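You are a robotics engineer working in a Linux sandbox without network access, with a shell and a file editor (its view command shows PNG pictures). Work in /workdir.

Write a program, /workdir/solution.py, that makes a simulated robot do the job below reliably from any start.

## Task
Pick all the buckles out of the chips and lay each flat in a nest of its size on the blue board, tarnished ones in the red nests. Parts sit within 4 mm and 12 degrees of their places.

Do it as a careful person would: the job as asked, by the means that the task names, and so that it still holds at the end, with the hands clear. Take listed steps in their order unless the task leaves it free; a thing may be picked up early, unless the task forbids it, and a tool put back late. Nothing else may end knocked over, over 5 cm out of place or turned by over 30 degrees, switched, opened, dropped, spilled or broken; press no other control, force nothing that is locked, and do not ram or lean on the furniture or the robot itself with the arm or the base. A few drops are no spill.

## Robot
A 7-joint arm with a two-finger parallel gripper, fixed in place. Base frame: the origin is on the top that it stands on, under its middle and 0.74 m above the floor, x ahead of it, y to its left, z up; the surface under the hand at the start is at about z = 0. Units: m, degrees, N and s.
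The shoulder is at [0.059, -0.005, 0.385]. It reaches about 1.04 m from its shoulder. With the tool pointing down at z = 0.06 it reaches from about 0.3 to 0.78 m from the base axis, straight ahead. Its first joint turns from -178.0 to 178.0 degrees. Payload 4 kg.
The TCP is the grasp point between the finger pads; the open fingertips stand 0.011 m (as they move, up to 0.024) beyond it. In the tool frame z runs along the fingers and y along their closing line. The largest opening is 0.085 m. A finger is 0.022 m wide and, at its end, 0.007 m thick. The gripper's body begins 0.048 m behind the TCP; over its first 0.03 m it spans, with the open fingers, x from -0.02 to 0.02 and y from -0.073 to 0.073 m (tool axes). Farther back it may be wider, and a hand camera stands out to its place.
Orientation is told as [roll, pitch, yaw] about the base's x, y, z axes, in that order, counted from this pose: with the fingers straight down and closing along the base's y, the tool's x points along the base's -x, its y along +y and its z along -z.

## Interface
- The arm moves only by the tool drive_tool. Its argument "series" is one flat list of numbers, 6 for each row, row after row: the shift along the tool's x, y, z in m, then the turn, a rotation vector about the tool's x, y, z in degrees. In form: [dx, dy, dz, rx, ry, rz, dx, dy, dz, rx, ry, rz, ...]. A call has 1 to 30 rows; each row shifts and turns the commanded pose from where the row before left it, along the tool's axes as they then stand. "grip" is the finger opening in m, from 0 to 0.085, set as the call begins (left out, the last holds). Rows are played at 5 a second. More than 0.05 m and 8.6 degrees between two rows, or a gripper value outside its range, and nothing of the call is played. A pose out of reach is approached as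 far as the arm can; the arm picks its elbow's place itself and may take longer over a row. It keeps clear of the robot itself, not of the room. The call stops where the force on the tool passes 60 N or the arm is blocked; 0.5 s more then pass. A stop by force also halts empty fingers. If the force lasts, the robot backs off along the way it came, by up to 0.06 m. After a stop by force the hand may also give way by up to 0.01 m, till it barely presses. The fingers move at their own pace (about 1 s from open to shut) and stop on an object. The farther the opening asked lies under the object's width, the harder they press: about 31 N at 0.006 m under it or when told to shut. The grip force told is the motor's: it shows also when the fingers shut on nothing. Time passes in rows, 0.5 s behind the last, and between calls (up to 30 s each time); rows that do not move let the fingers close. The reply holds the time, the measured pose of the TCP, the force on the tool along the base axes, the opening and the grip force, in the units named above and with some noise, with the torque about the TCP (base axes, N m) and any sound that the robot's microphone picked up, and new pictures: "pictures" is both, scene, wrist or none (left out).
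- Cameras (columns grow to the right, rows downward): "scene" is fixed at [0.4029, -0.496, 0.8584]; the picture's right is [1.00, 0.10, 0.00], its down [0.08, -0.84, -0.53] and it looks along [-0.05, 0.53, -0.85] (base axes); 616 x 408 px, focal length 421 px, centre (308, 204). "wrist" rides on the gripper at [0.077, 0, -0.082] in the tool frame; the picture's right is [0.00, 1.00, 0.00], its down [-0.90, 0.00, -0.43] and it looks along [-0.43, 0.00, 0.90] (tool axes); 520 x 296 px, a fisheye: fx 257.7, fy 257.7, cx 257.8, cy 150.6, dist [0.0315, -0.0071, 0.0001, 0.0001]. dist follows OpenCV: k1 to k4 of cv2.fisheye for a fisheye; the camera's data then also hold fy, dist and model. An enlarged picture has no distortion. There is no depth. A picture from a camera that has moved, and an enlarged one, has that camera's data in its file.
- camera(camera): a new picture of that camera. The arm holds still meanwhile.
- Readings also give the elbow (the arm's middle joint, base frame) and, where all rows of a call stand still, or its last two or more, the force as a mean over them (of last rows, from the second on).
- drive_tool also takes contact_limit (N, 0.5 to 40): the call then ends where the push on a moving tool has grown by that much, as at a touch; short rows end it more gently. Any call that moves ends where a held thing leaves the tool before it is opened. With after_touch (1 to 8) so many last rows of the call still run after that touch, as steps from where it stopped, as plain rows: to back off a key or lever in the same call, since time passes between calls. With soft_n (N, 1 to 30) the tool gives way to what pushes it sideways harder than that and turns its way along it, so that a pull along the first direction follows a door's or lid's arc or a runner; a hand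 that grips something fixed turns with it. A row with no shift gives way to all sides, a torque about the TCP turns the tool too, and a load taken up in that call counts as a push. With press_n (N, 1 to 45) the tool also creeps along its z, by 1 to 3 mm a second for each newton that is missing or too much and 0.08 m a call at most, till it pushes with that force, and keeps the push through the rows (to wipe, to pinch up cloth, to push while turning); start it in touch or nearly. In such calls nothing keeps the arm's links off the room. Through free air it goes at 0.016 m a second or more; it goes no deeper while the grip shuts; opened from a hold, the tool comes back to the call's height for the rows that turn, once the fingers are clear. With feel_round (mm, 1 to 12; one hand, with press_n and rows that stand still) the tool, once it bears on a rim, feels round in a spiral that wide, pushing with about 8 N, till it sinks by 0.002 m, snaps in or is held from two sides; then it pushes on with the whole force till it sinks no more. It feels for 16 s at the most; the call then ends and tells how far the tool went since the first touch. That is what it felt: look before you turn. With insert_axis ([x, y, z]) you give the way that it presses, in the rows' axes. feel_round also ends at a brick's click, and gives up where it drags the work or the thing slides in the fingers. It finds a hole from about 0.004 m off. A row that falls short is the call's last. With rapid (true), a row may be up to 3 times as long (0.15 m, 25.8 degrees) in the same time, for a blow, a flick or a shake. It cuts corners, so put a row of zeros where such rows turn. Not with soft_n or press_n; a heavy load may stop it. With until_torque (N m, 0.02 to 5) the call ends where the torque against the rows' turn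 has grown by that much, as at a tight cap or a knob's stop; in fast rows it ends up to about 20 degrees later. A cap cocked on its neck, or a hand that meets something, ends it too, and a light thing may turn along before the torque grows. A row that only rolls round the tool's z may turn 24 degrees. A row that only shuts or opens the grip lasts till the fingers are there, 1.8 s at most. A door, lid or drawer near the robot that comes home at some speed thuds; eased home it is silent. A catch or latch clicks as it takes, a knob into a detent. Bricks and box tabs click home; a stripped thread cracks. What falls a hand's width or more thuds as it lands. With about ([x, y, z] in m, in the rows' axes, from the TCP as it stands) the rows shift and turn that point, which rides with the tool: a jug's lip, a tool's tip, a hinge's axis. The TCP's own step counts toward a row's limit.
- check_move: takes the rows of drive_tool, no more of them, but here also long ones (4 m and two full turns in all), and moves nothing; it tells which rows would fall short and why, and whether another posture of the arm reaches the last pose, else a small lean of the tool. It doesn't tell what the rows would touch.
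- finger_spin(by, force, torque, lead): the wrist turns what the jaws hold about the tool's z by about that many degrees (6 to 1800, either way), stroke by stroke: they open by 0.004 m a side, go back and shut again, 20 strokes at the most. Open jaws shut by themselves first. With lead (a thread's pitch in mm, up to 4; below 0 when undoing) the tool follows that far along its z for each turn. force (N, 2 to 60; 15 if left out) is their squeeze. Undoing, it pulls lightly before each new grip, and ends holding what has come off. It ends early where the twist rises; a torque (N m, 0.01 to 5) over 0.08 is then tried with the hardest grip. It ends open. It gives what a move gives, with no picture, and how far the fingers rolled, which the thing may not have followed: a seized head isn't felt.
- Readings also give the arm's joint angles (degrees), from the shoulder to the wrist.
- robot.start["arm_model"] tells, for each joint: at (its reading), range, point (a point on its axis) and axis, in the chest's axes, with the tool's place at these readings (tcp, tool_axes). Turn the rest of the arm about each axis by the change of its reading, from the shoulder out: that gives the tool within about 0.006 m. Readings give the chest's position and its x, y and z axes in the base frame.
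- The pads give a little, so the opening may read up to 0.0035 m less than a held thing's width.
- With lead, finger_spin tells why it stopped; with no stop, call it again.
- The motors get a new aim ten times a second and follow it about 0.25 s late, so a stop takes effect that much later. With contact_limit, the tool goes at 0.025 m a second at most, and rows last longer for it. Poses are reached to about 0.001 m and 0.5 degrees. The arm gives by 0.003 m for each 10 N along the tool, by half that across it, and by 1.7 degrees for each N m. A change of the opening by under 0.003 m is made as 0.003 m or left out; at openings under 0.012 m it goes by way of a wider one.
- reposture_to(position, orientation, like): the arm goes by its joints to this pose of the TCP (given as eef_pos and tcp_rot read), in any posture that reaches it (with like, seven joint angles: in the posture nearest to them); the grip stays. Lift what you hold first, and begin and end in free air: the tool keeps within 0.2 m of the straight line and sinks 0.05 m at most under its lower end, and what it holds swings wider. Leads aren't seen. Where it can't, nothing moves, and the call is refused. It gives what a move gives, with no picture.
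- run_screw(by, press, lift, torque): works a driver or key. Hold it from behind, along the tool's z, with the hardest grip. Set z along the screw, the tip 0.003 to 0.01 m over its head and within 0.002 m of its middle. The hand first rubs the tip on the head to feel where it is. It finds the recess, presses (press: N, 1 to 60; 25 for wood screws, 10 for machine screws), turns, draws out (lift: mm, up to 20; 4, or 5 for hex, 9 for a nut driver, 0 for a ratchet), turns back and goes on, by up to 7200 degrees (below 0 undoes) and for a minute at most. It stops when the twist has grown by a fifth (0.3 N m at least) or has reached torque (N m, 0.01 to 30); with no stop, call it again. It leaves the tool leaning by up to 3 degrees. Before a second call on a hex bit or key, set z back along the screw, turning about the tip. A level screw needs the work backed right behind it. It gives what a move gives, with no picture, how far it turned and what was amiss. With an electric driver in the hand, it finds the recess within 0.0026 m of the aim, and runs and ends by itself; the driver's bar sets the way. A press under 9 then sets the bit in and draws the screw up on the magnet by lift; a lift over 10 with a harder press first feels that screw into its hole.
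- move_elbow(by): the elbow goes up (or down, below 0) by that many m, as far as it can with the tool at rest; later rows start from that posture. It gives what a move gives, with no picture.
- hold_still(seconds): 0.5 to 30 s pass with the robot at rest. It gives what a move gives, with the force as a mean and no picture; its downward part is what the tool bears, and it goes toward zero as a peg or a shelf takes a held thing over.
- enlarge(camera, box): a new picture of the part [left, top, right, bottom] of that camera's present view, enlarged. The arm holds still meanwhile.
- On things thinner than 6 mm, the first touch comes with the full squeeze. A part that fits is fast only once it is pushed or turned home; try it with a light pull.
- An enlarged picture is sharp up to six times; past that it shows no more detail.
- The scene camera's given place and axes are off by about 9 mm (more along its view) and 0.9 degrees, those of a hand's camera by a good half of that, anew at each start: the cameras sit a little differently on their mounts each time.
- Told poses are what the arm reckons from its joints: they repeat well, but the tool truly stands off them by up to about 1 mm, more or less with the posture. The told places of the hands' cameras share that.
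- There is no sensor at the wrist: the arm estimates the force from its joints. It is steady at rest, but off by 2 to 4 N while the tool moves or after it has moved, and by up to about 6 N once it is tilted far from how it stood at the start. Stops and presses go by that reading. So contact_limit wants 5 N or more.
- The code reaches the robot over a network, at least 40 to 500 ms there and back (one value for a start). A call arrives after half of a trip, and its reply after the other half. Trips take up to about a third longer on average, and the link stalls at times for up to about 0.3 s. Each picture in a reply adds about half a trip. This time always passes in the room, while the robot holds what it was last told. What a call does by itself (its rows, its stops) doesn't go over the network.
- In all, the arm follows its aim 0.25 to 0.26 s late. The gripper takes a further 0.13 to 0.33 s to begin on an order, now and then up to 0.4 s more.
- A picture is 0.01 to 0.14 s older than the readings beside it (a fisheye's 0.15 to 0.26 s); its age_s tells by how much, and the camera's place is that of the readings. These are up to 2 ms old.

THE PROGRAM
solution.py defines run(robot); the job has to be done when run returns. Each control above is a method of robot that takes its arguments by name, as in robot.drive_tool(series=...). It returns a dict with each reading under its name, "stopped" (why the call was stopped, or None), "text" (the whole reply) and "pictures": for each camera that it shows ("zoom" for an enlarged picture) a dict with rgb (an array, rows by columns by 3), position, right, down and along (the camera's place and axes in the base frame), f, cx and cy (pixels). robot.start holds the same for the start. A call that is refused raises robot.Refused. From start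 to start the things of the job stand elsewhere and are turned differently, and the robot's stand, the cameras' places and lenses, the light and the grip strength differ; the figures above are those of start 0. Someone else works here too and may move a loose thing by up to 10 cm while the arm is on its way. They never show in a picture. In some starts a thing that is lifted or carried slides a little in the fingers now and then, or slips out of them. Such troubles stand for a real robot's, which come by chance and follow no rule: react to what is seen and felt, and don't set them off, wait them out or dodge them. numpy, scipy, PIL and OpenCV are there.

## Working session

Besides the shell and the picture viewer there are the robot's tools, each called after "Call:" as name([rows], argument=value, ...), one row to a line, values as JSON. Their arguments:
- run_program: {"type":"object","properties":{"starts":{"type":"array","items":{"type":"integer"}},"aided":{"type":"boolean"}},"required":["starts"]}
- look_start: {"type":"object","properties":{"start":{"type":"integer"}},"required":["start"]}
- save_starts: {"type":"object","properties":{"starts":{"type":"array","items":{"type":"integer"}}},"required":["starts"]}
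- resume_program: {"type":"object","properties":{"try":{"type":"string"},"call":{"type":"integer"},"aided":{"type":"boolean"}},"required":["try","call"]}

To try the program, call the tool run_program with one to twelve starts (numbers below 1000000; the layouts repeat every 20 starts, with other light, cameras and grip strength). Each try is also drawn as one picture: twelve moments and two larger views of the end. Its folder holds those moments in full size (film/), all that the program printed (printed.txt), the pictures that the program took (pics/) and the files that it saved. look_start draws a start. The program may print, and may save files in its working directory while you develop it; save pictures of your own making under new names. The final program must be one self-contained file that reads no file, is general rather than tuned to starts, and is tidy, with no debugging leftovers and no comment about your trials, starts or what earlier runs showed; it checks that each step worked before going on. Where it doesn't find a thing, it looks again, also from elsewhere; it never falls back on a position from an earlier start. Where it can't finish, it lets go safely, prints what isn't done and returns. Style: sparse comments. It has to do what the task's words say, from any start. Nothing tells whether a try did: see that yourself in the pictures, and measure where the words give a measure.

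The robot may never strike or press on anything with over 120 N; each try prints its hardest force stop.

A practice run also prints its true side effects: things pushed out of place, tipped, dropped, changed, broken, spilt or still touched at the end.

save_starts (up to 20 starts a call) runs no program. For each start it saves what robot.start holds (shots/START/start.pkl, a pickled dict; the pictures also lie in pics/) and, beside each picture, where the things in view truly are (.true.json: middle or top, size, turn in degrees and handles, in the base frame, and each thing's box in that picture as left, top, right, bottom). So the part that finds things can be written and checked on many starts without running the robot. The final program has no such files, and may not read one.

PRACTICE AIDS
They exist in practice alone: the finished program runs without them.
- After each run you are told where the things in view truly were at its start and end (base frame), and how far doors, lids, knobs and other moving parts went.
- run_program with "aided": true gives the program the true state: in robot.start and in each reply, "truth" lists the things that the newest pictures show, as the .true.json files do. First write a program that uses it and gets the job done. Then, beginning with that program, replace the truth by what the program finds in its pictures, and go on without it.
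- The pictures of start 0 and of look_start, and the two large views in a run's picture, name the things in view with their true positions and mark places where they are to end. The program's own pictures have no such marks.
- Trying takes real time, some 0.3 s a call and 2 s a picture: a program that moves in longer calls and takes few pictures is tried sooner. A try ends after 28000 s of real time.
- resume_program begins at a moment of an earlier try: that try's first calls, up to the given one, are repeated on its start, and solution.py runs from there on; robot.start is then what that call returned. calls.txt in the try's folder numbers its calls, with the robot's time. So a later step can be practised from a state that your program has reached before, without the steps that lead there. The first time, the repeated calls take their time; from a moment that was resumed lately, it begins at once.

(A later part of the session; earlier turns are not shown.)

```bash
cd /workdir && sed -n 1,380p src/h_job.py
```

```text
# ---------------------------------------------------------------- the job

KINDS = ('large', 'medium', 'small', 'tarnished')
STATIONS = [(x, y) for y in (-0.23, -0.27) for x in (0.40, 0.47, 0.33, 0.54)]
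MOST_TRIES, MOST_SHOVES, MOST_PICKUPS, MOST_STEPS = 16, 12, 8, 300
HIGHEST_DROP = 0.011


def count_near(places, place):
    return sum(apart(place, other) < 0.02 for other in places)


class Job:
    def __init__(self, robot):
        self.room = Room()
        self.arm = Arm(robot, self.room)
        self.loose, self.strays = [], []
        self.pickups, self.shifted = [], []  # where strays were gone for, and where things were pushed
        self.doubts = []  # where close looks found no buckle
        self.steps = 0

    @property
    def seated(self):
        return [nest.buckle for nest in self.room.board.nests if nest.buckle]

    @property
    def fresh_strays(self):
        return [thing for thing in self.strays if count_near(self.pickups, thing.pose.p) < 3]

    @property
    def wanted_sizes(self):
        return sorted({nest.size for nest in self.open_nests()})

    def open_nests(self, kind=None):
        return [nest for nest in self.room.board.nests if not nest.buckle and kind in (None, nest.kind)]

    def free_nests(self, kind):
        """The open nests that no loose buckle lies on."""
        board = self.room.board
        return [nest for nest in self.open_nests(kind) if not any(
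            (np.abs(board.pose.local(b.pose(b.shape.rim))[:, :2] - nest.place[:2]) < nest.half - MM).all(1).any()
            for b in self.loose)]

    def on_table(self, buckle):
        return self.room.ground(buckle.pose.p[None])[0] == 0

    def has_to_wait(self, buckle):
        """Whether no nest is free for a buckle that is in nobody's way."""
        return not self.free_nests(buckle.kind) and self.room.board.height(buckle.pose.p[None])[0] == 0

    # -------- finding things

    def find_kit(self):
        arm, room = self.arm, self.room
        scene = View(arm.robot.start['pictures']['scene'])
        room.tray = Tray.find([scene])
        arm.insist(arm.move(arm.pose.at_height(max(0.34, arm.pose.p[2]))))
        places = [room.tray.pose((0, -0.02, 0.32))] if room.tray else []
        views = []
        for place in places + [about('z', angle) @ (0.45, 0, 0.34) for angle in (0, 30, -30, -60)]:
            for heading in (240, 180, 130):
                if arm.travel(Pose(place, aimed(bearing(place - SHOULDER) + heading)), grip=WIDE_OPEN):
                    views.append(arm.wide_view())
            room.tray, room.board = Tray.find(views), Board.find(views + [scene])
            if room.tray and room.board:
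                room.sheet = Sheet(room.board)
                arm.gains = room.tray.gains(views)
                if self.calibrate():
                    room.tray.align(views, (0.005, 0.002))
                    return
            room.board = None
        raise Setback('the tray and the board were not found')

    def calibrate(self):
        arm, board = self.arm, self.room.board
        views = [arm.look_at(board.pose((*place, SEAT)), 0.24, 0.105, board.pose.yaw + heading, slant)
                 for heading, place, slant in ((180, (0.06, 0.0), 15), (270, (0.0, 0.05), 0),
                                               (90, (-0.03, 0.05), 0), (0, (0.07, 0.05), 15))]
        if not board.calibrate(views, arm.mount):
            return False
        self.room.sheet = Sheet(board)
        views = []
        for x in (0.0, 0.25):
            arm.face(board.pose((x, 0.17, 0.03)), 0.42, board.pose.yaw + 90, 30)
            views.append(arm.wide_view())
        self.room.sheet.align(views)
        note('sheet', board.pose.local(self.room.sheet.foot.p).round(3), round(wrap(self.room.sheet.foot.yaw - board.pose.yaw), 1))  # DEV
        return True

    def scan(self, centre, heading=None, slant=0.0, least=0.25):
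        """Looks round the centre and adds the buckles there to the loose ones; tells whether any was new."""
        room, centre = self.room, np.array([*centre[:2], 0.0])
        centre[2] = 0.017 if room.ground(centre[None])[0] else 0.003
        try:
            view = self.arm.look_at(centre, 0.34, 0.1, heading, slant)
        except Setback:
            return False
        seated = self.seated

        def needed(place):
            return least if room.tray.holds(place) else 0.42 + 0.16 * any(apart(b.pose.p, place) < 0.04 for b in seated)

        found = search(view, centre, 0.085, self.wanted_sizes, seated, slants=3 * (slant > 20), places=14, choices=2)
        added = self.add([buckle for buckle in found if buckle.score > needed(buckle.pose.p)], view)
        self.watch(view, centre, 0.1)
        return added

    def add(self, found, view):
        """Adds those buckles to the loose ones that are not known yet; tells whether there was any."""
        def is_new(buckle):
            place = buckle.pose.p
            return (self.room.sheet.gap(np.linspace(place, view.pose.p)).min() > 0.004 and count_near(self.doubts, place) < 2
                    and not any(b.size == buckle.size and apart(b.pose.p, place) < 0.008 for b in self.loose + self.seated))

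        found = list(filter(is_new, found))
        for buckle in found:
            buckle.clean = self.steps == 0
        self.loose = distinct(self.loose + found)
        return any(buckle in self.loose for buckle in found)

    def watch(self, view, centre, half):
        """Notes and returns what lies about on the table or board."""
        things = [thing for thing in strays(view, self.room, centre, half, self.loose + self.seated)
                  if self.room.sheet.gap(thing.pose.p[None])[0] > 0.025]
        self.strays = [old for old in self.strays if all(apart(old.pose.p, new.pose.p) > 0.015 for new in things)] + things
        if things: note('  STRAYS', things); keep(self, 'stray', Buckle('small', things[0].pose), view)  # DEV
        return things

    def scan_round(self, point):
        """Looks for a buckle that has left this place."""
        for shift in ((0, 0), (1, 1), (1, -1), (-1, 1), (-1, -1)):
            if self.scan(point[:2] + 0.075 * np.array(shift)):
                return

    def survey_tray(self, round_number):
        """Looks over the tray: from above, then a little aslant, then toward its walls for a buckle that leans on one."""
        tray, slant = self.room.tray.pose, 15 * (round_number % 3)
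        self.loose = [buckle for buckle in self.loose if not self.room.tray.holds(buckle.pose.p)]
        for x, y in ((-1, 1), (0, 1), (1, 1), (1, -1), (0, -1), (-1, -1)):
            headings = {bearing((x, 2 * y)), bearing((2 * x, y))} if slant > 20 else [-90 - 70 * round_number]
            for heading in headings:
                self.scan(tray((0.112 * x, 0.064 * y, 0)), tray.yaw + heading, slant, 0.2 if round_number else 0.25)
        note('survey', len(self.loose), *[f'\n   {b}' for b in self.loose])  # DEV

    def survey_table(self):
        """Looks over the board and the table round it and the tray."""
        room = self.room
        places = [room.board.pose((x, y, 0)) for x in np.arange(-0.24, 0.7, 0.16) for y in (0.08, -0.08, -0.24)]
        for place in sorted(places, key=lambda place: apart(place, room.board.pose((0.15, -0.05, 0)))):
            if len(self.loose) < len(self.open_nests()) and not room.tray.holds(place, 0.04) and np.hypot(*place[:2]) > 0.15:
                self.scan(place)

    def look_for_buckles(self, round_number):
        self.survey_tray(round_number)
        if round_number % 2:
            self.survey_table()

    def inspect(self, expected):
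        """The buckle as close looks find it, with the pictures."""
        arm, size, views, candidates, buckle = self.arm, expected.size, [], [expected], expected
        place, tray = expected.pose.p, self.room.tray

        def likelihood(candidate):
            turned = expected.clean and candidate.pose.R[:, 1] @ expected.pose.R[:, 1] < 0
            return candidate.score + 0.12 * (candidate in guessed) - 0.15 * turned - candidate.is_one_of(self.seated, views[0])

        looks = [(0, 0), (50, 20), (-100, 20)]
        for turn_by, slant in looks[expected.tries // 3 % 2:][:2]:
            heading, face = lean_and_heading(arm.pose.R)[1] + turn_by, buckle.frame.R[:, 2]
            if tray.holds(place) and expected.frame.tilt > 60:
                behind = buckle.frame.tilt > 80 and face @ (place - tray.pose.p) > 0
                heading, slant = bearing(face if behind else -face) + (25 if views else -25), 32
            elif expected.steep and views:
                heading = bearing(-face)
            views.append(arm.look_at(place, 0.15, 0.6 * SIZES[size][1] + 0.022, heading, slant))
            keep(self, 'inspect', expected, views[-1])  # DEV
            guessed, candidates = expected.by_guesses(views), [buckle.refit(views) for buckle in candidates]
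            if max(map(likelihood, guessed + candidates)) < 0.75:
                found = search(views[-1], place, 0.018, [size], self.seated, 2 + 2 * expected.steep, places=3, choices=3)
                candidates += [expected.at(buckle.pose).refit(views) for buckle in found]
            buckle = max(guessed + candidates, key=likelihood)
            note('  seen', buckle, 'guessed' * (buckle in guessed), round(max(b.score for b in candidates), 2), truth(self, buckle.pose.p))  # DEV
            if buckle.score > 0.6:
                break
        return buckle, views

    def check_side(self, buckle, views):
        """The buckle with the side up that its arch shows in slanted looks, and whether they leave no doubt."""
        heading, lead = lean_and_heading(self.arm.pose.R)[1], 0
        heading += wrap(2 * (buckle.frame.yaw - heading)) / 2
        for turn_by in (0, 90, 180, 270):
            views.append(self.arm.look_at(buckle.pose.p, 0.15, 0.75 * SIZES[buckle.size][1] + 0.02, heading + turn_by, 40))
            keep(self, 'side', buckle, views[-1])  # DEV
            up, down = (max(buckle.at(pose.shifted(z * UP)).refit(views[-1:]).score for z in (-MM, 0, MM))
                        for pose in (buckle.frame, buckle.frame @ FLIPPED))
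            lead += up - down
            note('  side', 'up', round(up, 2), 'down', round(down, 2))  # DEV
            if abs(lead) > 0.1 and max(up, down) > 0.66:
                break
        return buckle.at(buckle.frame if lead > 0 else buckle.frame @ FLIPPED).refit(views), abs(lead) > 0.1

    def examine(self, buckle, views):
        """A buckle on the table, with the side that is up and whether it is clear of chips."""
        (buckle, sure), length = self.check_side(buckle, views), SIZES[buckle.size][1]
        things = self.watch(views[-1], buckle.pose.p, 0.75 * length + 0.03)
        buckle.clean = ((sure or buckle.tries > 8) and buckle.frame.tilt < 6 and not buckle.laden
                        and all(apart(thing.pose.p, buckle.pose.p) > 0.65 * length + 0.015 for thing in things))
        note('  examined', buckle, 'things', len(things), 'clean', buckle.clean)  # DEV
        if buckle.clean:
            level = Pose((*buckle.pose.p[:2], SIZES[buckle.size][2] / 2), about('z', buckle.frame.yaw))
            buckle.pose = level if buckle.face_up else level @ FLIPPED
        return buckle

    # -------- moving one buckle

    def handle(self, expected):
        """Brings a buckle one step on; wherever it ends up it is among the loose ones until it is seen seated."""
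        room, board = self.room, self.room.board
        expected.tries += 1
        buckle, views = self.inspect(expected)
        needed = 0.2 if room.tray.holds(buckle.pose.p) or expected.steep and buckle.steep else 0.35
        if count_near([other.pose.p for other in self.seated], buckle.pose.p):
            needed = 0.45
        missing = buckle.score < needed or buckle.is_one_of(self.seated, views[0])
        if missing and expected.guesses and expected.misses < 2:
            expected.misses += 1
            return
        self.loose.remove(expected)
        if missing:
            self.doubts += [expected.pose.p] * (not room.tray.holds(expected.pose.p))
            if expected.score > 0.35 or expected.guesses:
                self.scan_round(expected.pose.p)
            return
        self.loose.append(buckle)
        for nest in self.open_nests(buckle.kind):
            if apart(board.pose(nest.place), buckle.pose.p) > 0.048:
                continue
            lying = (board.seen_in(views[-1], buckle.pose.p) @ nest.seat).inverse() @ buckle.pose
            note('  by nest', (nest.place[:2] / MM).round(), (lying.p / MM).round(1), round(lying.yaw, 1), round(lying.tilt, 1), truth(self, buckle.pose.p, nest))  # DEV
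            if (abs(lying.p) < np.array([2.8, 2.8, 2.3]) * MM).all() and lying.tilt < 6 and abs(lying.yaw) < 8:
                if not buckle.clean:
                    self.loose[-1] = buckle = self.check_side(buckle, views)[0]
                if buckle.face_up:
                    nest.buckle, buckle.clean = buckle, True
                    self.loose.remove(buckle)
                    return
            elif buckle.shoves < MOST_SHOVES and self.shove(buckle, nest, lying):
                return
        if self.on_table(buckle):
            buckle.clean = False
            if room.is_open(buckle.pose.p) and not buckle.steep:
                self.loose[-1] = buckle = self.examine(buckle, views)
        if self.has_to_wait(buckle) or (self.on_table(buckle) and not buckle.clean and self.fresh_strays and buckle.tries % 3):
            return
        nest = self.pick(buckle, views)
        if not (self.arm.held.clean and buckle.face_up and self.place(nest)):
            self.set_down()

    def target(self, kind):
        """The free nest of that kind that is easiest to reach and has been tried least."""
        nests = [nest for nest in self.free_nests(kind) if nest_grips(self.room, nest)]
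        return min(nests, key=lambda nest: (nest.tries // 3, nest.grips[0][0]), default=None)

    def grip_options(self, buckle, views):
        """Grips with their tool poses and the nest that they are meant for, the best first."""
        if self.on_table(buckle) and buckle.clean and buckle.misses % 3 < 2:
            nest, grips = self.target(buckle.kind) if buckle.face_up else None, []
            if nest:
                grips = [grip for cost, grip in nest.grips if cost < nest.grips[0][0] + 2]
                grips = np.roll(grips, -(nest.tries // 2))
            elif not buckle.face_up:
                grips = [Grip(buckle.size, heading, 62, 0, SIZES[buckle.size][2] / 2) for heading in (90, 270)]
            for grip in grips:
                if self.room.rise((buckle.frame @ grip.tool)(Hand.at(grip.width + PLAY).tips)) < 1.2 * MM:
                    yield nest, grip, buckle.frame @ grip.tool
        others = [other for other in self.loose + self.seated if other is not buckle]
        options = pick_grips(self.room, buckle, views, others)
        skip = 0 if self.room.tray.holds(buckle.pose.p) else buckle.misses % 3
        yield from ((None, grip, tool) for grip, tool in itertools.islice(options, skip, None))

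    def pick(self, buckle, views):
        """Lifts the buckle; returns the nest that the grip was chosen for, if any."""
        arm, room = self.arm, self.room

        def journeys():
            for nest, grip, tool in self.grip_options(buckle, views):
                way = way_down(room, tool, grip.width + PLAY)
                if way:
                    opening = grip.width + (0.03 if room.admits(way[0], grip.width + 0.03) else PLAY)
                    yield (way[0], [*way[1:], tool], opening), (nest, grip, [*way, tool])

        choice = buckle.misses % 5 < 4 and arm.reach(itertools.islice(journeys(), 12))
        if not choice:
            buckle.misses, buckle.clean = buckle.misses + 1, False
            buckle.pose = buckle.pose.shifted(self.shift(buckle.pose(buckle.shape.rim)))
            raise Setback('the buckle has to be shifted first')
        nest, grip, way = choice
        note('  grip', grip, 'for', nest and (nest.place[:2] / MM).round())  # DEV
        view, shift = arm.close_view(buckle.pose.p, 0.75 * SIZES[buckle.size][1] + 0.008), np.zeros(3)
        if buckle.exposed(view)[0].mean() > 0.6:
            again = buckle.refit([view], shift=0.002, depth=0.0005, tilt=0.03)
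            note('  again', again)  # DEV
            if again.score < 0.35 * buckle.score:
                buckle.misses += 1
                raise Setback('the buckle has moved')
            shift = (again.pose.p - buckle.pose.p) * (1, 1, 0)
        way = [pose.shifted(shift) for pose in way]
        self.close_on(buckle, grip, way, views)
        hold, in_tray = arm.pose.inverse() @ buckle.pose.shifted(shift), room.tray.holds(buckle.pose.p)
        sunken = in_tray and (buckle.misses or arm.pose(Hand.at(grip.width).soles)[:, 2].min() < CHIP_TOP - 0.5 * MM)
        self.loose.remove(buckle)
        arm.held, arm.held_width = buckle.at(Pose(hold.p * (1, 0, 1), hold.R)), arm.opening
        arm.held.shoves, arm.held.misses, arm.held.guesses = 0, 0, []
        arm.held.clean = buckle.clean and not (sunken or buckle.laden or grip.rough)
        if sunken:
            arm.move(way[-2], 0.004, soft_n=10)  # it may lie under the rim of an upright chip
            note('  soft lift', ((arm.pose.p - way[-2].p) / MM).round(1), arm.reply['stopped'])  # DEV
        arm.back_out()
        if in_tray and not grip.rough:
            arm.insist(arm.grip(grip.width - SQUEEZE))
            note('  squeezed', round(arm.opening / MM, 1), arm.reply['grip_force'])  # DEV
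        if buckle.laden or in_tray:
            if not arm.held.clean:
                self.shed()
            if not grip.rough:
                self.check_hold(0.15)
        return nest

    def close_on(self, buckle, grip, way, views):
        """Goes down the way and grips the buckle, among chips only lightly, unless something is under a finger or between them."""
        arm, room, (near, tool) = self.arm, self.room, way[-2:]
        arm.way_back = way[-2::-1]
        arm.follow([], rest=1, grip=grip.width + PLAY)
        if len(way) > 3:
            arm.insist(arm.move_through(way[1:-1], 0.005, contact_limit=12))
        arm.insist(arm.settle(near, contact_limit=12))
        arm.move(tool, 0.0025, rest=2, contact_limit=12)
        if arm.pose.p[2] - tool.p[2] < 2.5 * MM:
            arm.close_gently(grip.width - PINCH * (1 + grip.rough))
            if grip.fits(arm.opening) and not (grip.rough or room.tray.holds(tool.p)):
                arm.grip(grip.width - SQUEEZE)
            elif grip.fits(arm.opening) and 1 < arm.reply['grip_force'] < 4.5:
                arm.grip(arm.opening - PINCH - 0.5 * MM)
        note('  closed', round(arm.opening / MM, 1), 'of', round(grip.width / MM, 1), 'high', round((arm.pose.p - tool.p)[2] / MM, 1), arm.reply['grip_force'])  # DEV
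        if grip.fits(arm.opening) and arm.reply['grip_force'] > 4:
            return
        if room.tray.holds(tool.p):
            soles = arm.pose(Hand.at(grip.width + PLAY).soles) + 2 * MM * UP
            weights = 0.1 + colour_map(views, 'chip', soles[None])[0][0]
            room.snags = np.vstack([room.snags, np.c_[soles, 0.8 * weights / weights.sum()]])
        buckle.misses += 1
        arm.grip(grip.width + PLAY)
        raise Setback('the fingers missed')

    def shift(self, outline):
        """Pushes or draws what lies out of the fingers' reach toward open ground; returns how far it may have gone."""
        arm, room, place = self.arm, self.room, outline.mean(0)
        shifts = [about('z', angle) @ (length, 0, 0) for angle in range(0, 360, 15) for length in (0.02, 0.04, 0.06)]
        shifts.sort(key=lambda shift: room.hindrance(place, shift) + 0.002 * arm.random.normal())
        methods = (drag_ways, push_ways) if count_near(self.shifted, place) % 3 == 2 else (push_ways, drag_ways)
        ways = ((method, way) for start in (0, 12, 24) for method in methods for shift in shifts[start:start + 12]
                for way in itertools.islice(method(room, outline, shift), 0, 4, 3))
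        choice = arm.reach(itertools.islice((((way[0], way[1:], 0), (method, way)) for method, way in ways), 10))
        if not choice:
            return np.zeros(3)
        method, (*way, first, last) = choice
        note('  DRAG', method.__name__, (place / MM).round(), ((last.p - first.p) / MM).round(), 'lean', np.degrees(np.linalg.norm(lean_and_heading(first.R)[0])).round(), 'turn', round(wrap(lean_and_heading(first.R)[1] - bearing(last.p - first.p))))  # DEV
        self.shifted.append(place)
        self.doubts, arm.way_back = [], way[::-1]
        arm.insist(arm.move_through([*way[1:], first.shifted(0.006 * UP)], 0.005, contact_limit=8))
        if method is push_ways:
            arm.skim(first, last, 0.006)
        else:
            arm.scrape(first.shifted(np.clip(room.rise(first(Hand.at(0).tips)) + 0.5 * MM, -0.008, 0) * UP), last.p - first.p)
        moved = (arm.pose.p - first.p) * (1, 1, 0)
        arm.way_back = way_down(room, first.shifted(moved), 0) or [pose.shifted(moved) for pose in way]
        arm.way_back.reverse()
        arm.back_out()
        return 0.85 * moved
```

```bash
cd /workdir && sed -n 381,730p src/h_job.py
```

```text
    def shed(self):
        """Tips the held buckle over the tray and shakes it, so that chips on it fall back."""
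        arm, room = self.arm, self.room
        heading, centre = lean_and_heading(arm.pose.R)[1], arm.pose(arm.held.pose.p)
        inside = room.tray.pose(room.tray.pose.local(centre).clip((-0.11, -0.07, 0.05), (0.11, 0.07, 0.05)))
        leans = (-45, -30, 62) if wrap(2 * flat_lean(arm.held.pose)) > 16 else (62, 55, -45)
        for lean, turn_by in itertools.product(leans, (0, 45, -45, 90, -90, 135, -135, 180)):
            R = aimed(heading + turn_by, lean)
            tipped = Pose(inside - R @ arm.held.pose.p, R)
            if (abs(R[2] @ arm.held.pose.R[:, 2]) < 0.8 and room.admits(tipped, arm.opening)
                    and 10 < winding(tipped) < 350 and arm.travel(tipped)):
                note('  shed', lean, round(flat_lean(arm.held.pose)))  # DEV
                arm.insist(arm.follow([tipped.shifted(s * 0.006 * R[:, 0]) for s in (1, -1, 1, -1, 0)], rest=2))
                return

    def check_hold(self, doubt):
        """Measures where the buckle sits in the fingers; a change has to gain more score than doubt."""
        arm = self.arm
        expected = arm.held.at(arm.pose @ arm.held.pose)
        view = arm.close_view(expected.pose.p + 0.012 * arm.pose.R[:, 2], 0.75 * SIZES[expected.size][1] + 0.016)
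        seen = expected.refit([view], depth=0.001)
        if seen.score < 0.7:
            seen = max(seen, find_held(view, expected), key=lambda buckle: buckle.score)
        change = expected.pose.inverse() @ seen.pose  # DEV
        note('  held', seen, 'was', round(expected.judge([view]).score, 2), 'change', (change.p / MM).round(1), np.degrees(turn_vector(change.R)).round(1), truth(self, seen.pose.p))  # DEV
        if seen.score < 0.2:
            raise Setback('no buckle shows in the fingers')
        if seen.score > max(0.3, expected.judge([view]).score + doubt):
            arm.held.pose = arm.pose.inverse() @ seen.pose
        return view

    def place(self, planned):
        """Lays the held buckle in a nest, or short of it, if the grip allows it."""
        arm, room = self.arm, self.room
        if planned:
            planned.tries += 1
            options = [best_placement_in(room, planned, arm.held.pose, arm.opening)]
        else:
            options = [Placement(room, nest, arm.held.pose, arm.opening) for nest in self.free_nests(arm.held.kind)]
            options = sorted((p for p in options if p.way and p.drop < HIGHEST_DROP), key=lambda p: p.cost)
        placement = arm.reach(((p.way[0], p.way[1:]), p) for p in options if p)
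        if placement is None:
            return False
        nest, (free, far, near, _) = placement.nest, placement.way
        nest.tries += not planned
        note('  place', nest.kind, (nest.place[:2] / MM).round(), 'drop', round(placement.drop / MM, 1), 'short', placement.short)  # DEV
        rim = arm.held.pose(arm.held.shape.rim[::4])
        look = next((pose for pose in between(near, far, 0.005, 6) + [free]
                     if not hidden(pose(CAMERA.p), pose(rim), [BASE_PLATE]).any()), free)
        arm.way_back = [far, free]
        arm.insist(arm.move_through([far, look], rest=2))
        view = self.check_hold(0)
        board = room.board.seen_in(view, room.board.pose(nest.place))
        note('  board off', ((room.board.pose.local(board(nest.place)) - nest.place) / MM).round(1))  # DEV
        placement = best_placement_in(room, nest, arm.held.pose, arm.opening)
        if placement is None or placement.drop > HIGHEST_DROP:
            arm.back_out()
            return False
        note('  final drop', round(placement.drop / MM, 1), 'short', placement.short, 'gap', round(min(room.body_gap(t, arm.opening + PLAY) for t in placement.way) / MM, 1))  # DEV
        correction = np.clip(board(nest.place) - room.board.pose(nest.place), -MM, MM)
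        free, far, near, release = (pose.shifted(correction) for pose in placement.way)
        on_the_way = min(between(near, far, 0.005, 6), key=lambda pose: np.linalg.norm(pose.p - arm.pose.p))
        arm.way_back = [on_the_way, far, free]
        arm.insist(arm.move_through([on_the_way, near], 0.004, rest=1, contact_limit=10))
        arm.way_back = [near, far, free]
        arm.settle(near, 0.004, 0.3 * MM, contact_limit=8)
        if placement.drop < placement.clear - 0.3 * MM:
            arm.move(release, 0.002, rest=2, contact_limit=8)
        note('  release off', ((arm.pose.p - release.p) / MM).round(1))  # DEV
        arm.held.expect(room.board.pose @ nest.seat, placement.short, placement.short)
        self.release(arm.held.pose)
        return True

    def release(self, pose):
        arm = self.arm
        self.loose.append(arm.held.at(pose))
        arm.held, self.doubts = None, []
        arm.grip(arm.opening + PLAY)
        arm.back_out()

    def set_down(self):
        """Lays the held buckle on the table, face up if it can be, and turned for the grip that it needs next."""
        arm, room, held = self.arm, self.room, self.arm.held
        nest = self.target(held.kind)
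        next_grip = nest.grips[0][1] if nest else Grip(held.size, 90, 0, 0, SIZES[held.size][2] / 2)
        hand = Hand.at(arm.opening + PLAY)
        rim, body = held.pose(held.shape.rim), hand.body
        backmost = next(lean for lean in range(-48, 1, 2)
                        if (body @ aimed(0, lean)[2]).min() > (np.vstack([rim, hand.soles]) @ aimed(0, lean)[2]).min() + 0.002)
        for side in (Pose(), FLIPPED):
            hold = held.pose @ side
            excess = np.clip(flat_lean(hold), backmost, 62) - flat_lean(hold)
            if abs(excess) < 80:
                break
            next_grip = Grip(held.size, 90, 62, 0, SIZES[held.size][2] / 2)
        tipped = Pose(hold.p, about('y', -excess) @ hold.R)
        options = []
        for (x, y), yaw in itertools.product(STATIONS, range(0, 360, 15)):
            lying = Pose(room.board.pose((x, y, SIZES[held.size][2] / 2)), about('z', yaw))
            tool, regrip = lying @ tipped.inverse(), lying @ next_grip.tool
            points = np.vstack([tool(hand.soles), tool(rim), tool(body) - 0.003 * UP])
            tool = tool.shifted((0.5 * MM - points[:, 2].min()) * UP)
            nearest = min((apart(other.pose.p, lying.p) for other in self.loose + self.strays), default=1)
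            if nearest > 0.05 and room.admits(tool, arm.opening + PLAY) and room.admits(regrip, next_grip.width + 0.03):
                span = np.linalg.norm(wrist_of(regrip) - SHOULDER)
                cost = (abs(winding(tool) - arm.wound) / 150 + abs(winding(regrip) - winding(tool)) / 150
                        + abs(span - 0.45) / 0.1 + 5 * (not 25 < winding(regrip) < 345)
                        + 5 * (apart(arm.tip, lying.p) < 0.06) + 10 * (nearest < 0.075))
                options.append((cost, len(options), lying, tool))
        for _, _, lying, tool in sorted(options)[:60:3]:
            hover = tool.shifted(0.035 * UP)
            if room.admits(hover, arm.opening + PLAY) and arm.travel(hover, [tool]):
                note('  set down', 'excess', round(excess), 'flat lean', round(flat_lean(hold)), 'low', round(tool(rim)[:, 2].min() / MM, 1))  # DEV
                arm.way_back = [hover]
                arm.insist(arm.move(tool.shifted(0.006 * UP), 0.012))
                arm.move(tool, 0.002, rest=2, contact_limit=8)
                self.release(lying @ side)
                return
        raise Setback('no place to lay it down')

    def shove(self, buckle, nest, lying):
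        """Pushes a buckle that lies short of its nest toward it with the shut fingers."""
        arm, room = self.arm, self.room
        if not (lying.p[1] > 1.5 * MM and abs(lying.p[0]) < 0.008 and abs(lying.yaw) < 30 and lying.tilt < 40
                and lying.p[2] > 1.5 * MM):
            return False
        seat, (_, length, thickness) = room.board.pose @ nest.seat, SIZES[nest.size]
        contact, goal, facing = stroke_for(lying, nest.size)
        beyond = contact[1] > FAR_WALL + 1.5 * MM
        low, back = REST + thickness if beyond else OVER_WALL, unit((contact - goal) * (1, 1, 0))
        run_up = 0.005 + 0.5 * max(seat(contact)[2] - low - 0.002, 0)
        start = np.r_[seat(contact + run_up * back)[:2], low + 0.6 * MM * (not beyond)]
        deepest, *ends = [np.r_[seat(goal + spare * MM * back)[:2], low] for spare in (0, 2, 3, 4, 5)]
        way = arm.reach(((way[0], way[1:], 0), (*way[:-1], way[-1].shifted(deepest - end)))
                        for end in ends for way in itertools.islice(shove_ways(room, start, end, facing), 0, 9, 3))
        if not way:
            return False
        free, far, above, first, last = way
        note('  shove', (contact[:2] / MM).round(1), 'to', (goal[:2] / MM).round(1), 'low', round(low / MM, 1), 'lean', np.degrees(np.linalg.norm(lean_and_heading(free.R)[0])).round(), 'skew', round(wrap(lean_and_heading(free.R)[1] - seat.yaw - 90)), 'gap', round(room.body_gap(last, 0) / MM, 1))  # DEV
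        buckle.expect(seat, max(lying.p[1] - contact[1] + goal[1], 0), lying.p[1])
        buckle.shoves, buckle.tries = buckle.shoves + 1, buckle.tries - 1
        arm.way_back = [far, free]
        arm.insist(arm.move_through([far, above], rest=1))
        arm.way_back = [above, far, free]
        arm.skim(first, last, 0.0045 if beyond or facing else 0.002)
        arm.back_out()
        return True

    # -------- keeping order

    def put_back(self):
        """Lets go of whatever the fingers hold low over a free part of the tray."""
        arm, tray = self.arm, self.room.tray.pose
        spots = [tray((x, y, CHIP_TOP)) for x in np.linspace(-0.11, 0.11, 5) for y in (-0.07, 0, 0.07)]
        spots.sort(key=lambda spot: (any(apart(spot, b.pose.p) < 0.06 for b in self.loose), apart(spot, arm.tip)))
        below = arm.held.pose(arm.held.shape.rim)[:, 2].max() if arm.held else 0
        for spot, turn_by in itertools.product(spots[:4], (0, 90, -90)):
            height = max(below, fingertip(arm.opening)) + 0.01
            if arm.travel(Pose(spot + height * UP, aimed(lean_and_heading(arm.pose.R)[1] + turn_by))):
                break
        held, arm.held = arm.held, None
        if held:
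            held.clean = False
            self.loose.append(held.at((arm.pose @ held.pose).at_height(CHIP_TOP)))
        arm.grip(arm.opening + 0.02)
        arm.move(arm.pose.shifted(0.03 * UP))

    def take_up(self, thing, attempt):
        """Closes on a stray thing and lifts it; tells whether the fingers got there."""
        arm, room = self.arm, self.room
        opening, options = 0.03 if thing.is_chip else min(thing.length + 0.016, WIDE_OPEN), []
        twist = (0, 90, 0, 45)[attempt % 4] if thing.is_chip else 90
        tips = np.vstack([Hand.at(width).tips for width in np.arange(opening, 0, -0.012)])
        for lean, turn_by, shift in itertools.product((0, 30, 55), range(0, 360, 15), (0, -0.004, 0.004, -0.008, 0.008)):
            heading = thing.pose.yaw + twist + turn_by
            R = aimed(heading, lean)
            tool = Pose(thing.pose.p + about('z', heading) @ (shift, 0, 0) - R @ (-0.007 * (lean > 0), 0, fingertip(0.01) - 0.004), R)
            points = tool(tips)
            rises = [b.pose(b.shape.rim)[:, 2].max() - points[:, 2].min() for b in self.loose + self.seated
                     if (abs(b.pose.local(points)[:, :2]) < SIZES[b.size][:2] / 2 + MM).all(1).any()]
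            rise = max([room.rise(points), *rises]) + 1.2 * MM
            tool = tool.shifted(rise * UP)
            if room.admits(tool, opening) and 15 < winding(tool) < 345:
                cost = abs(wrap(2 * turn_by)) / (40 if thing.is_chip else 3) + (points[:, 2].min() + rise) / MM + (shift / 0.004) ** 2
                options.append((cost + lean / 6, len(options), tool))
        ways = (way_down(room, tool, opening) + [tool] for _, _, tool in sorted(options) if way_down(room, tool, opening))
        way = arm.reach(((way[0], way[1:], opening), way) for way in itertools.islice(ways, 0, 15, 3))
        if not way or attempt == 5:
            self.shift(thing.outline)
            return False
        arm.way_back = way[-2::-1]
        arm.move_through(way[1:], 0.005, rest=2, contact_limit=10)
        arm.close_gently(max(thing.width * (0.55, 0.55, 0.35)[attempt % 3], 0.002), 0.0042)
        note('  take up', thing, 'width', round(arm.opening / MM, 1), arm.reply['grip_force'], 'high', round((arm.pose.p - way[-1].p)[2] / MM, 1), 'lean', np.degrees(np.linalg.norm(lean_and_heading(arm.pose.R)[0])).round())  # DEV
        if arm.opening > 0.025:
            self.hold_upright(thing)
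        arm.back_out()
        note('  lifted', round(arm.opening / MM, 1), arm.reply['grip_force'])  # DEV
        return True

    def hold_upright(self, thing):
        """Squeezes a buckle that stands on its edge; the opening tells its size and which way it stands."""
        arm = self.arm
        arm.grip(arm.opening - SQUEEZE)
        size, axis = min(itertools.product(SIZES, (0, 1)), key=lambda pair: abs(SIZES[pair[0]][pair[1]] - arm.opening))
        height = self.room.ground(thing.pose.p[None])[0] + SIZES[size][1 - axis] / 2
        arm.held = Buckle(size, Pose((0, 0, arm.pose.p[2] - height), about('y', 90) @ about('z', 90 - 90 * axis)))
        arm.held.score, arm.held_width = 0.5, arm.opening

    def clear_away(self, expected):
        """Looks closely at something that lies where nothing should, and puts it where it belongs."""
        arm, place = self.arm, expected.pose.p
        self.strays.remove(expected)
        attempt = count_near(self.pickups, place)
        self.pickups.append(place)
        view = arm.look_at(place, 0.16, 0.06)
        things = self.watch(view, place, 0.055)
        if not things:
            self.pickups = [other for other in self.pickups if apart(other, place) > 0.02]
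            return
        thing = min(things, key=lambda thing: apart(thing.pose.p, place))
        if not thing.coloured and self.open_nests():
            centre = np.r_[thing.pose.p[:2], 0.025 if self.room.board.height(thing.pose.p[None])[0] else 0.011]
            found = search(view, centre, 0.02, self.wanted_sizes, self.seated, slants=4, places=3, choices=4)
            note('  wedged?', found[:2])  # DEV
            if self.scan(centre) or self.add([buckle for buckle in found[:1] if buckle.score > 0.25], view):
                return
        self.doubts = []
        if self.take_up(thing, attempt):
            if arm.held:
                self.set_down()
            else:
                self.put_back()

    def look_round(self):
        """Looks over the board and all the table for things that have dropped there."""
        board, tray = self.room.board.pose, self.room.tray.pose
        places = [board((x, 0, SEAT)) for x in (-0.06, 0.07)]
        places += [board((x, y, 0)) for x, y in ((-0.23, -0.1), (-0.22, 0.17), (0.0, -0.28), (0.25, -0.28), (0.5, -0.28),
                                                 (0.72, -0.28), (0.72, -0.03), (0.72, 0.22), (0.48, 0.24))]
        for place in places + [tray((0.13 * x, 0.1 * y, 0)) for x, y in ((1, 1), (1, -1), (-1, -1), (-1, 1))]:
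            if base_gap(place[None])[0] > 0:
                with contextlib.suppress(Setback):
                    self.watch(self.arm.look_at(place, 0.32, 0.15), place, 0.14)

    def recover(self):
        """Gets the hand empty and into free air."""
        arm = self.arm
        place, lost = arm.tip, arm.lost
        if lost:
            arm.held = None
        arm.way_back, way = [], arm.way_back
        if way:
            arm.move_through(way, 0.006, contact_limit=15)
        arm.lift_elbow(0.03)
        higher = arm.pose.shifted(0.03 * UP)
        if self.room.clearance(arm.pose, arm.opening) < min(self.room.clearance(higher, arm.opening), MM):
            arm.move(higher, 0.006, contact_limit=15)
        if arm.held:
            self.put_back()
        elif lost:
            self.scan_round(place)

    def attempt(self, step, *arguments):
        try:
            if self.arm.flipped:
                self.arm.straighten()
            return step(*arguments)
        except Setback as setback:
            note('SETBACK', str(setback)[:100])  # DEV
        for _ in range(3):
            try:
                return self.recover()
            except Setback as setback:
                note('SETBACK again', str(setback)[:100])  # DEV

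    def work(self):
        """Deals with what lies outside the tray first, then with the next buckle in it."""
        while self.steps < MOST_STEPS:
            buckles = [b for b in self.loose if b.tries < (1 if self.has_to_wait(b) else MOST_TRIES)]
            buckle = min(buckles, default=None, key=lambda b: (self.has_to_wait(b), b.tries // 6, self.room.tray.holds(b.pose.p),
                                                               b.misses, KINDS.index(b.kind), -b.score))
            things = [thing for thing in self.strays if count_near(self.pickups, thing.pose.p) < MOST_PICKUPS]
            things = self.fresh_strays or things * (not buckle or bool(self.room.tray.holds(buckle.pose.p)))
            if things:
                note('CLEAR', things[0])  # DEV
                self.steps += 1
                self.attempt(self.clear_away, things[0])
            elif buckle and self.open_nests():
                note('HANDLE', buckle, 'open', len(self.open_nests()))  # DEV
                self.steps += 1
                self.attempt(self.handle, buckle)
            else:
                return

    def recheck(self):
        """Looks at every seated buckle once more."""
        self.loose = [buckle for buckle in self.loose if not self.room.tray.holds(buckle.pose.p)]
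        for nest in self.room.board.nests:
            buckle, nest.buckle = nest.buckle, None
            buckle.tries = 0
            self.loose.append(buckle)
            self.attempt(self.handle, buckle)
        self.work()

    def retire(self):
        arm = self.arm
        if arm.held:
            arm.held = None
            arm.grip(arm.opening + PLAY)
        heading = lean_and_heading(arm.pose.R)[1]
        if not any(arm.travel(Pose(self.room.tray.pose((0, -0.05, 0.25)), aimed(heading + turn_by)), grip=WIDE_OPEN)
                   for turn_by in (0, 90, -90)):
            arm.move(arm.pose.shifted(0.05 * UP), contact_limit=10)

    def run(self):
        try:
            self.find_kit()
        except Setback as setback:
            print(f'Nothing was done: {setback}.')
            return
        for round_number in range(6):
            for buckle in self.loose:
                buckle.tries = 0
            if any(self.free_nests(kind) for kind in KINDS):
                self.attempt(self.look_for_buckles, round_number)
            self.work()
            self.attempt(self.look_round)
            self.work()
            if not self.open_nests():
                self.recheck()
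            if not self.open_nests():
                break
        self.attempt(self.retire)
        if self.open_nests():
            print('Not done: no buckle is seated in these nests:', ', '.join(nest.kind for nest in self.open_nests()))
        if self.strays:
            print('Not done: something may still lie beside the tray, at', *(thing.pose.p[:2].round(3) for thing in self.strays))


def run(robot):
    Job(robot).run()
```

```bash
cd /workdir && cat lh.sh lq.sh; cat x_mix.py x_full.py; ls runs | tail -14; W=170 ./lh.sh 024_start220 500 760 'HANDLE\|seen\|DRAG\|SETBACK\|option\|grip \|closed\|CLEAR\|examined' | head -60
```

```text
#!/bin/bash
# lh.sh run from to [pattern]: key events
awk -v a=${2:-0} -v b=${3:-99999} '$1+0>=a && $1+0<=b' runs/$1/log.txt | grep "${4:-SETBACK\|  place \|shove\|by nest\|KEEP\|STRAIGHT\|final drop}" | sed 's/ tilt / t /g; s/ yaw / y /g; s/  */ /g; s/tarnished/tarn/g; s/ c 0.00//g; s/ b -\?0.0[0-2]//g; s/stopped in row/row/; s/\[ /[/g; s/ \]/]/g; s/\(\.[0-9][0-9][0-9]\)[0-9]*/\1/g; s/\. / /g; s/\.\]/]/g' | cut -c1-${W:-125}
#!/bin/bash
# lq.sh run from to: compact full log
awk -v a=$2 -v b=$3 '$1+0>=a && $1+0<=b' runs/$1/log.txt | sed "s/('SHORT.*//; s/ \[[-0-9., ]*\] h / h /; s/ e \[[^]]*\]//; s/  */ /g; s/\[ /[/g; s/\(\.[0-9][0-9][0-9]\)[0-9]*/\1/g; s/stopped in row/row/; s/the force on the tool //" | { [ -z "$Q" ] && sed 's/ q \[[^]]*\]//' || sed 's/ F \[.*\] w [0-9.]* [0-9.]*//'; } | cut -c1-${W:-110}
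LIMIT = 3000
_place = Job.place; _rng = None; _drops = []
def _spot(job):
    room = job.room; kind = ('gap', 'base', 'gap', 'edge', 'gap', 'base', 'rim', 'gap')[len(_drops) % 8]
    for _ in range(3000):
        if kind == 'base':
            p = np.r_[_rng.uniform(0.05, 0.2), _rng.uniform(-0.15, 0.3), 0.069]
            if 0.012 < base_gap(p[None])[0] < 0.04: return kind, p
        elif kind == 'gap':
            p = room.board.pose((_rng.uniform(0.16, 0.178), _rng.uniform(-0.15, 0.05), 0.065))
            if base_gap(p[None])[0] > 0.02: return kind, p
        elif kind == 'board':
            return kind, room.board.pose((*(_rng.uniform(-1, 1, 2) * BOARD_HALF), 0.075))
        elif kind == 'edge':
            q = _rng.uniform(-1.1, 1.1, 2) * BOARD_HALF
            if abs((abs(q) - BOARD_HALF).max()) < 0.01 and q[1] < 0.11: return kind, room.board.pose((*q, 0.06))
        else:
            q = _rng.uniform(-1.1, 1.1, 2) * TRAY_HALF
            if abs((abs(q) - TRAY_HALF).max()) < 0.015 and q[1] < 0.05: return kind, room.tray.pose((*q, 0.075))
    return kind, p
def _dropping(self, planned):
    global _rng
    arm = self.arm
    if _rng is None: _rng = np.random.default_rng(int(abs(arm.mount[0]) * 1e7))
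    if _mode(self) and len(_drops) <= len(self.seated):
        for _ in range(40):
            kind, p = _spot(self)
            R = aimed(bearing(p - SHOULDER) + _rng.uniform(-60, 60) + 180 * (kind != 'base' and _rng.random() < 0.5), _rng.choice([0, 20, 35, 45, 55]))
            tool = Pose(p - R @ arm.held.pose.p, R)
            if within_reach(tool) and elbow_lead(tool) > 0.13 and self.room.clearance(tool, arm.opening + 0.01, arm.held.pose(arm.held.shape.rim)) > 0.01 and arm.travel(tool):
                _drops.append(p); note('DROP', kind, arm.held.kind, (p / MM).round())
                arm.held_width += 0.02; arm.grip(arm.opening + 0.006); arm.robot.hold_still(seconds=1)
                raise Setback('dropped on purpose')
    return _place(self, planned)
Job.place = _dropping

def _mode(job):
    return any(apart(job.room.board.pose.p, p) < 0.02 for p in ((0.1775, 0.1987), (0.141, 0.304), (0.315, 0.115)))
_work = Job.work
def _ordered(self):
    global KINDS
    if _mode(self): KINDS = ('tarnished', 'small', 'medium', 'large')
    return _work(self)
Job.work = _ordered
LIMIT = 5000
023_start215
023_start217
024_start220
024_start221
024_start222
024_start223
024_start224
024_start225
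024_start226
024_start228
024_start229
024_start235
024_start236
024_start246
 501 closed 28.2 of 28.0 high 0.6 32.6
 518 SETBACK dropped on purpose
 528 HANDLE <small [259.2 43.7 1.6] y 150.6 t 5.6 s 0.93> open 16
 535 seen <small [259.1 44.7 1.5] y 150.6 t 6.1 s 0.91> 0.91 | true smal [260 44 2] y -29.0 t 180
 556 DRAG push_ways [259 45 1] [30 30 0] lean 30.0 turn 45
 575 SETBACK the buckle has to be shifted first
 575 HANDLE <small [283.3 69 1.5] y 150.6 t 6.1 s 0.91> open 16
 581 seen <small [283.7 71.4 1.4] y 142.0 t 6.1 s 0.89> 0.89 | true smal [285 72 2] y -38.0 t 180
 586 DRAG push_ways [284 72 1] [16 16 0] lean 30.0 turn 0
 602 SETBACK the buckle has to be shifted first
 602 HANDLE <small [295.4 83 1.4] y 142.0 t 6.1 s 0.89> open 16
 607 seen <small [295.9 84.9 -1] y 134.9 t 10.3 s 0.87> 0.87 | true smal [296 84 2] y -45.0 t 180
 616 DRAG push_ways [296 85 -1] [-16 -16 0] lean 0.0 turn 0
 631 SETBACK the buckle has to be shifted first
 631 HANDLE <small [284 73.2 -1] y 134.9 t 10.3 s 0.87> open 16
 637 seen <small [281.4 65.5 -4.5] y 133.4 t 13.5 s 0.64> 0.64 | true smal [282 70 2] y -45.0 t 180
 644 SETBACK the buckle has to be shifted first
 644 HANDLE <small [281.4 65.5 -4.5] y 133.4 t 13.5 s 0.64> open 16
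 653 seen <small [282.1 67.2 -2] y 133.0 t 10.8 s 0.69> 0.69 | true smal [282 70 2] y -45.0 t 180
 657 SETBACK the buckle has to be shifted first
 657 HANDLE <small [282.1 67.2 -2] y 133.0 t 10.8 s 0.69> open 16
 676 seen <small [277.3 71.5 -2.9] y 138.3 t 15.3 s 0.64 b -0.07> 0.64 | true smal [282 70 2] y -45.0 t 180
 686 DRAG push_ways [278 72 -3] [16 16 0] lean 30.0 turn 0
 701 SETBACK the buckle has to be shifted first
 704 HANDLE <small [383.1 43.5 15] y 46.6 t 3.4 s 0.87> open 16
 711 seen <small [379.7 53.5 15.2] y 52.1 t 30.3 s 0.63 c 0.05> 0.63 | true smal [380 53 14] y 51.0 t 29
 712 option 2.3 risk 0.0 of 1346
 719 grip <grip h 90 lean -30 along -12.4 sink 4.5 bite 3.9 span 8.4> for None
 734 closed 28.2 of 28.0 high -0.2 11.9
```

```bash
cd /workdir && W=170 ./lh.sh 024_start224 1400 2300 'HANDLE\|seen\|DRAG\|SETBACK\|option\|grip \|closed\|CLEAR\|examined\|place\|INCH' | head -90
```

```text
1402 closed 28.0 of 28.0 high 0.2 8.3
1433 grips for small [-108 -94] [(1.9, <grip h 90 lean 35 along 0.0 sink 2.0 bite 2.5 span 5.0>)]
1444 grips for small [-36 -94] [(4.2, <grip h 90 lean 62 along 2.1 sink 2.0 bite 2.3 span 5.6>)]
1450 grips for small [-108 -42] [(1.9, <grip h 90 lean 35 along 0.0 sink 2.0 bite 2.5 span 5.0>)]
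1453 grips for small [-36 -42] [(1.9, <grip h 90 lean 35 along 0.0 sink 2.0 bite 2.5 span 5.0>)]
1462 grips for small [36 -42] [(1.9, <grip h 90 lean 35 along 0.0 sink 2.0 bite 2.5 span 5.0>)]
1466 grips for small [108 -42] [(1.9, <grip h 90 lean 35 along 0.0 sink 2.0 bite 2.5 span 5.0>)]
1495 HANDLE <small [270.6 -204.3 2] y 180.0 t 0.0 s 0.90> open 8
1499 seen <small [270.1 -204 1.8] y -179.8 t 1.7 s 0.90> 0.9 | true smal [270 -204 2] y -180.0 t 0
1505 examined <small [270.1 -204.2 2.2] y -179.9 t 0.2 s 0.72> things 0 clean True
1509 grip <grip h 90 lean 35 along 0.0 sink 2.0 bite 2.5 span 5.0> for [-108 -94]
1518 closed 28.0 of 28.0 high 0.5 18.1
1525 SETBACK row 12: the held thing left the tool; the commanded pose is now the measured one
1533 CLEAR <stray [130 9 4] 29x7 chip False>
1566 INCH
1573 DRAG drag_ways [130 10 4] [60 0 0] lean 45.0 turn 20
1587 CLEAR <stray [130 9 4] 30x8 chip False>
1609 INCH
1616 DRAG drag_ways [130 10 4] [52 -30 0] lean 45.0 turn -20
1628 CLEAR <stray [130 9 4] 29x7 chip False>
1649 INCH
1657 DRAG drag_ways [131 9 4] [58 -16 0] lean 62.0 turn -25
1670 HANDLE <small [120.3 5.3 0.4] y 32.5 t 64.9 s 0.67> open 8
1676 seen <small [118.7 5.5 -2.9] y 35.3 t 40.0 s 0.60> 0.6 | true smal [118 3 2] y -150.0 t 180
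1682 SETBACK the buckle has to be shifted first
1688 HANDLE <small [118.7 5.5 -2.9] y 35.3 t 40.0 s 0.60> open 8
1693 seen <small [118.5 5.7 -2.9] y 35.2 t 39.3 s 0.58> 0.58 | true smal [118 3 2] y -150.0 t 180
1704 seen <small [118.2 3.9 -0.5] y 29.0 t 4.0 s 0.32> 0.32 | true smal [118 3 2] y -150.0 t 180
1716 HANDLE <small [118.4 3 1.1] y 26.0 t 4.0 s 0.51> open 8
1723 seen <small [117.2 2.7 0.1] y 31.9 t 3.7 s 0.23> 0.23 | true smal [118 3 2] y -150.0 t 180
1731 seen <small [118.8 3.2 0.6] y 30.7 t 1.7 s 0.37> 0.37 | true smal [118 3 2] y -150.0 t 180
1762 SETBACK the buckle has to be shifted first
1762 HANDLE <small [118.8 3.2 0.6] y 30.7 t 1.7 s 0.37> open 8
1790 seen <small [118.3 5.6 -3] y 35.4 t 40.0 s 0.59> 0.59 | true smal [118 3 2] y -150.0 t 180
1798 seen <small [117.8 4.1 -1.4] y 28.8 t 3.4 s 0.31> 0.31 | true smal [118 3 2] y -150.0 t 180
1849 CLEAR <stray [130 5 4] 33x15 chip False>
1872 INCH
1886 DRAG drag_ways [131 5 4] [58 -16 0] lean 62.0 turn -25
1893 CLEAR <stray [131 5 4] 32x15 chip False>
1904 HANDLE <small [124.6 1.5 -0.6] y 27.6 t 15.4 s 0.83> open 8
1909 seen <small [124.8 2.6 -1] y 27.3 t 12.2 s 0.62> 0.62 | true smal [125 1 2] y -153.0 t 180
1919 SETBACK the buckle has to be shifted first
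1923 HANDLE <small [124.8 2.6 -1] y 27.3 t 12.2 s 0.62> open 8
1928 seen <small [124.7 2.6 -1.5] y 27.1 t 12.6 s 0.59> 0.59 | true smal [125 1 2] y -153.0 t 180
1936 seen <small [124.9 2 0.3] y 27.0 t 9.4 s 0.62> 0.62 | true smal [125 1 2] y -153.0 t 180
1945 INCH
1953 DRAG drag_ways [125 2 0] [58 -16 0] lean 62.0 turn -25
1961 SETBACK the buckle has to be shifted first
1962 HANDLE <small [174.3 -11.2 0.3] y 27.0 t 9.4 s 0.62> open 8
1967 seen <small [173.6 -11.1 0.6] y 27.5 t 9.5 s -0.42> -0.42 
1974 seen <small [173.4 -11.5 0.3] y 28.3 t 10.5 s -0.42> -0.42 
1986 CLEAR <stray [137 -11 4] 12x3 chip True>
2007 INCH
2012 DRAG drag_ways [133 -11 4] [58 -16 0] lean 62.0 turn -25
2020 HANDLE <small [129.5 2.9 -2.1] y 22.6 t 42.8 s 0.70> open 8
2025 seen <small [126.6 2.9 -0.9] y 23.9 t 11.7 s 0.61> 0.61 | true smal [127 2 2] y -156.0 t 180
2029 SETBACK the buckle has to be shifted first
2033 HANDLE <small [126.6 2.9 -0.9] y 23.9 t 11.7 s 0.61> open 8
2037 seen <small [126.8 3.1 -1.2] y 23.9 t 11.9 s 0.61> 0.61 | true smal [127 2 2] y -156.0 t 180
2041 SETBACK the buckle has to be shifted first
2042 HANDLE <small [126.8 3.1 -1.2] y 23.9 t 11.9 s 0.61> open 8
2048 seen <small [126.8 2.1 0.5] y 24.1 t 14.2 s 0.70> 0.7 | true smal [127 2 2] y -156.0 t 180
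2056 INCH
2063 DRAG drag_ways [127 2 0] [58 -16 0] lean 62.0 turn -25
2072 SETBACK the buckle has to be shifted first
2073 HANDLE <small [175.4 -10.4 0.5] y 24.1 t 14.2 s 0.70> open 8
2078 seen <small [175.3 -10.6 0.4] y 22.2 t 15.1 s -0.42> -0.42 
2086 seen <small [175.1 -10.4 0.1] y 21.9 t 14.8 s -0.41> -0.41 
2099 HANDLE <small [136.5 1.5 -3.2] y 22.5 t 7.5 s 0.79> open 8
2106 seen <small [136.2 0.7 -0.4] y 21.1 t 8.3 s 0.67> 0.67 | true smal [136 0 2] y -159.0 t 180
2110 DRAG drag_ways [136 0 -1] [60 0 0] lean 45.0 turn 20
2120 SETBACK the buckle has to be shifted first
2122 HANDLE <small [187.1 0.2 -0.4] y 21.1 t 8.3 s 0.67> open 8
2126 seen <small [177.5 -1.4 1.6] y 19.3 t 4.8 s 0.84> 0.84 | true smal [178 -2 2] y -161.0 t 180
2127 option 5.5 risk 0.0 of 359
2127 option 6.5 risk 0.0 of 359
2129 grip <grip h 0 lean 50 along 0.0 sink 3.0 bite 1.8 span 3.9> for None
2143 closed 32.8 of 33.2 high 0.6 18.1
2159 HANDLE <small [348.5 -225.2 2] y 180.0 t 0.0 s 0.84> open 8
2163 seen <small [348 -227 -2] y -179.6 t 10.9 s 0.82> 0.82 | true smal [348 -226 2] y 0.0 t 180
2172 examined <small [348.3 -226.4 0.3] y -179.4 t 8.7 s 0.65> things 1 clean False
2173 option 0.0 risk 0.0 of 182
2175 grip <grip h 90 lean 9 along 0.0 sink 2.0 bite 3.8 span 17.4> for None
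2185 closed 28.0 of 28.0 high 0.9 24.4
2193 CLEAR <stray [354 -209 4] 17x4 chip True>
2196 HANDLE <small [270.6 -204.3 2] y 180.0 t 0.0 s 0.65> open 8
2200 seen <small [271.6 -204.1 -1.2] y 179.2 t 9.1 s 0.85> 0.85 | true smal [271 -204 2] y -1.0 t 180
2211 examined <small [271.8 -204.1 -0.9] y 28.9 t 169.4 s 0.46> things 0 clean False
2212 option 4.0 risk 0.0 of 19
2218 grip <grip h 90 lean 10 along 6.2 sink 0.5 bite 2.1 span 8.4> for None
```

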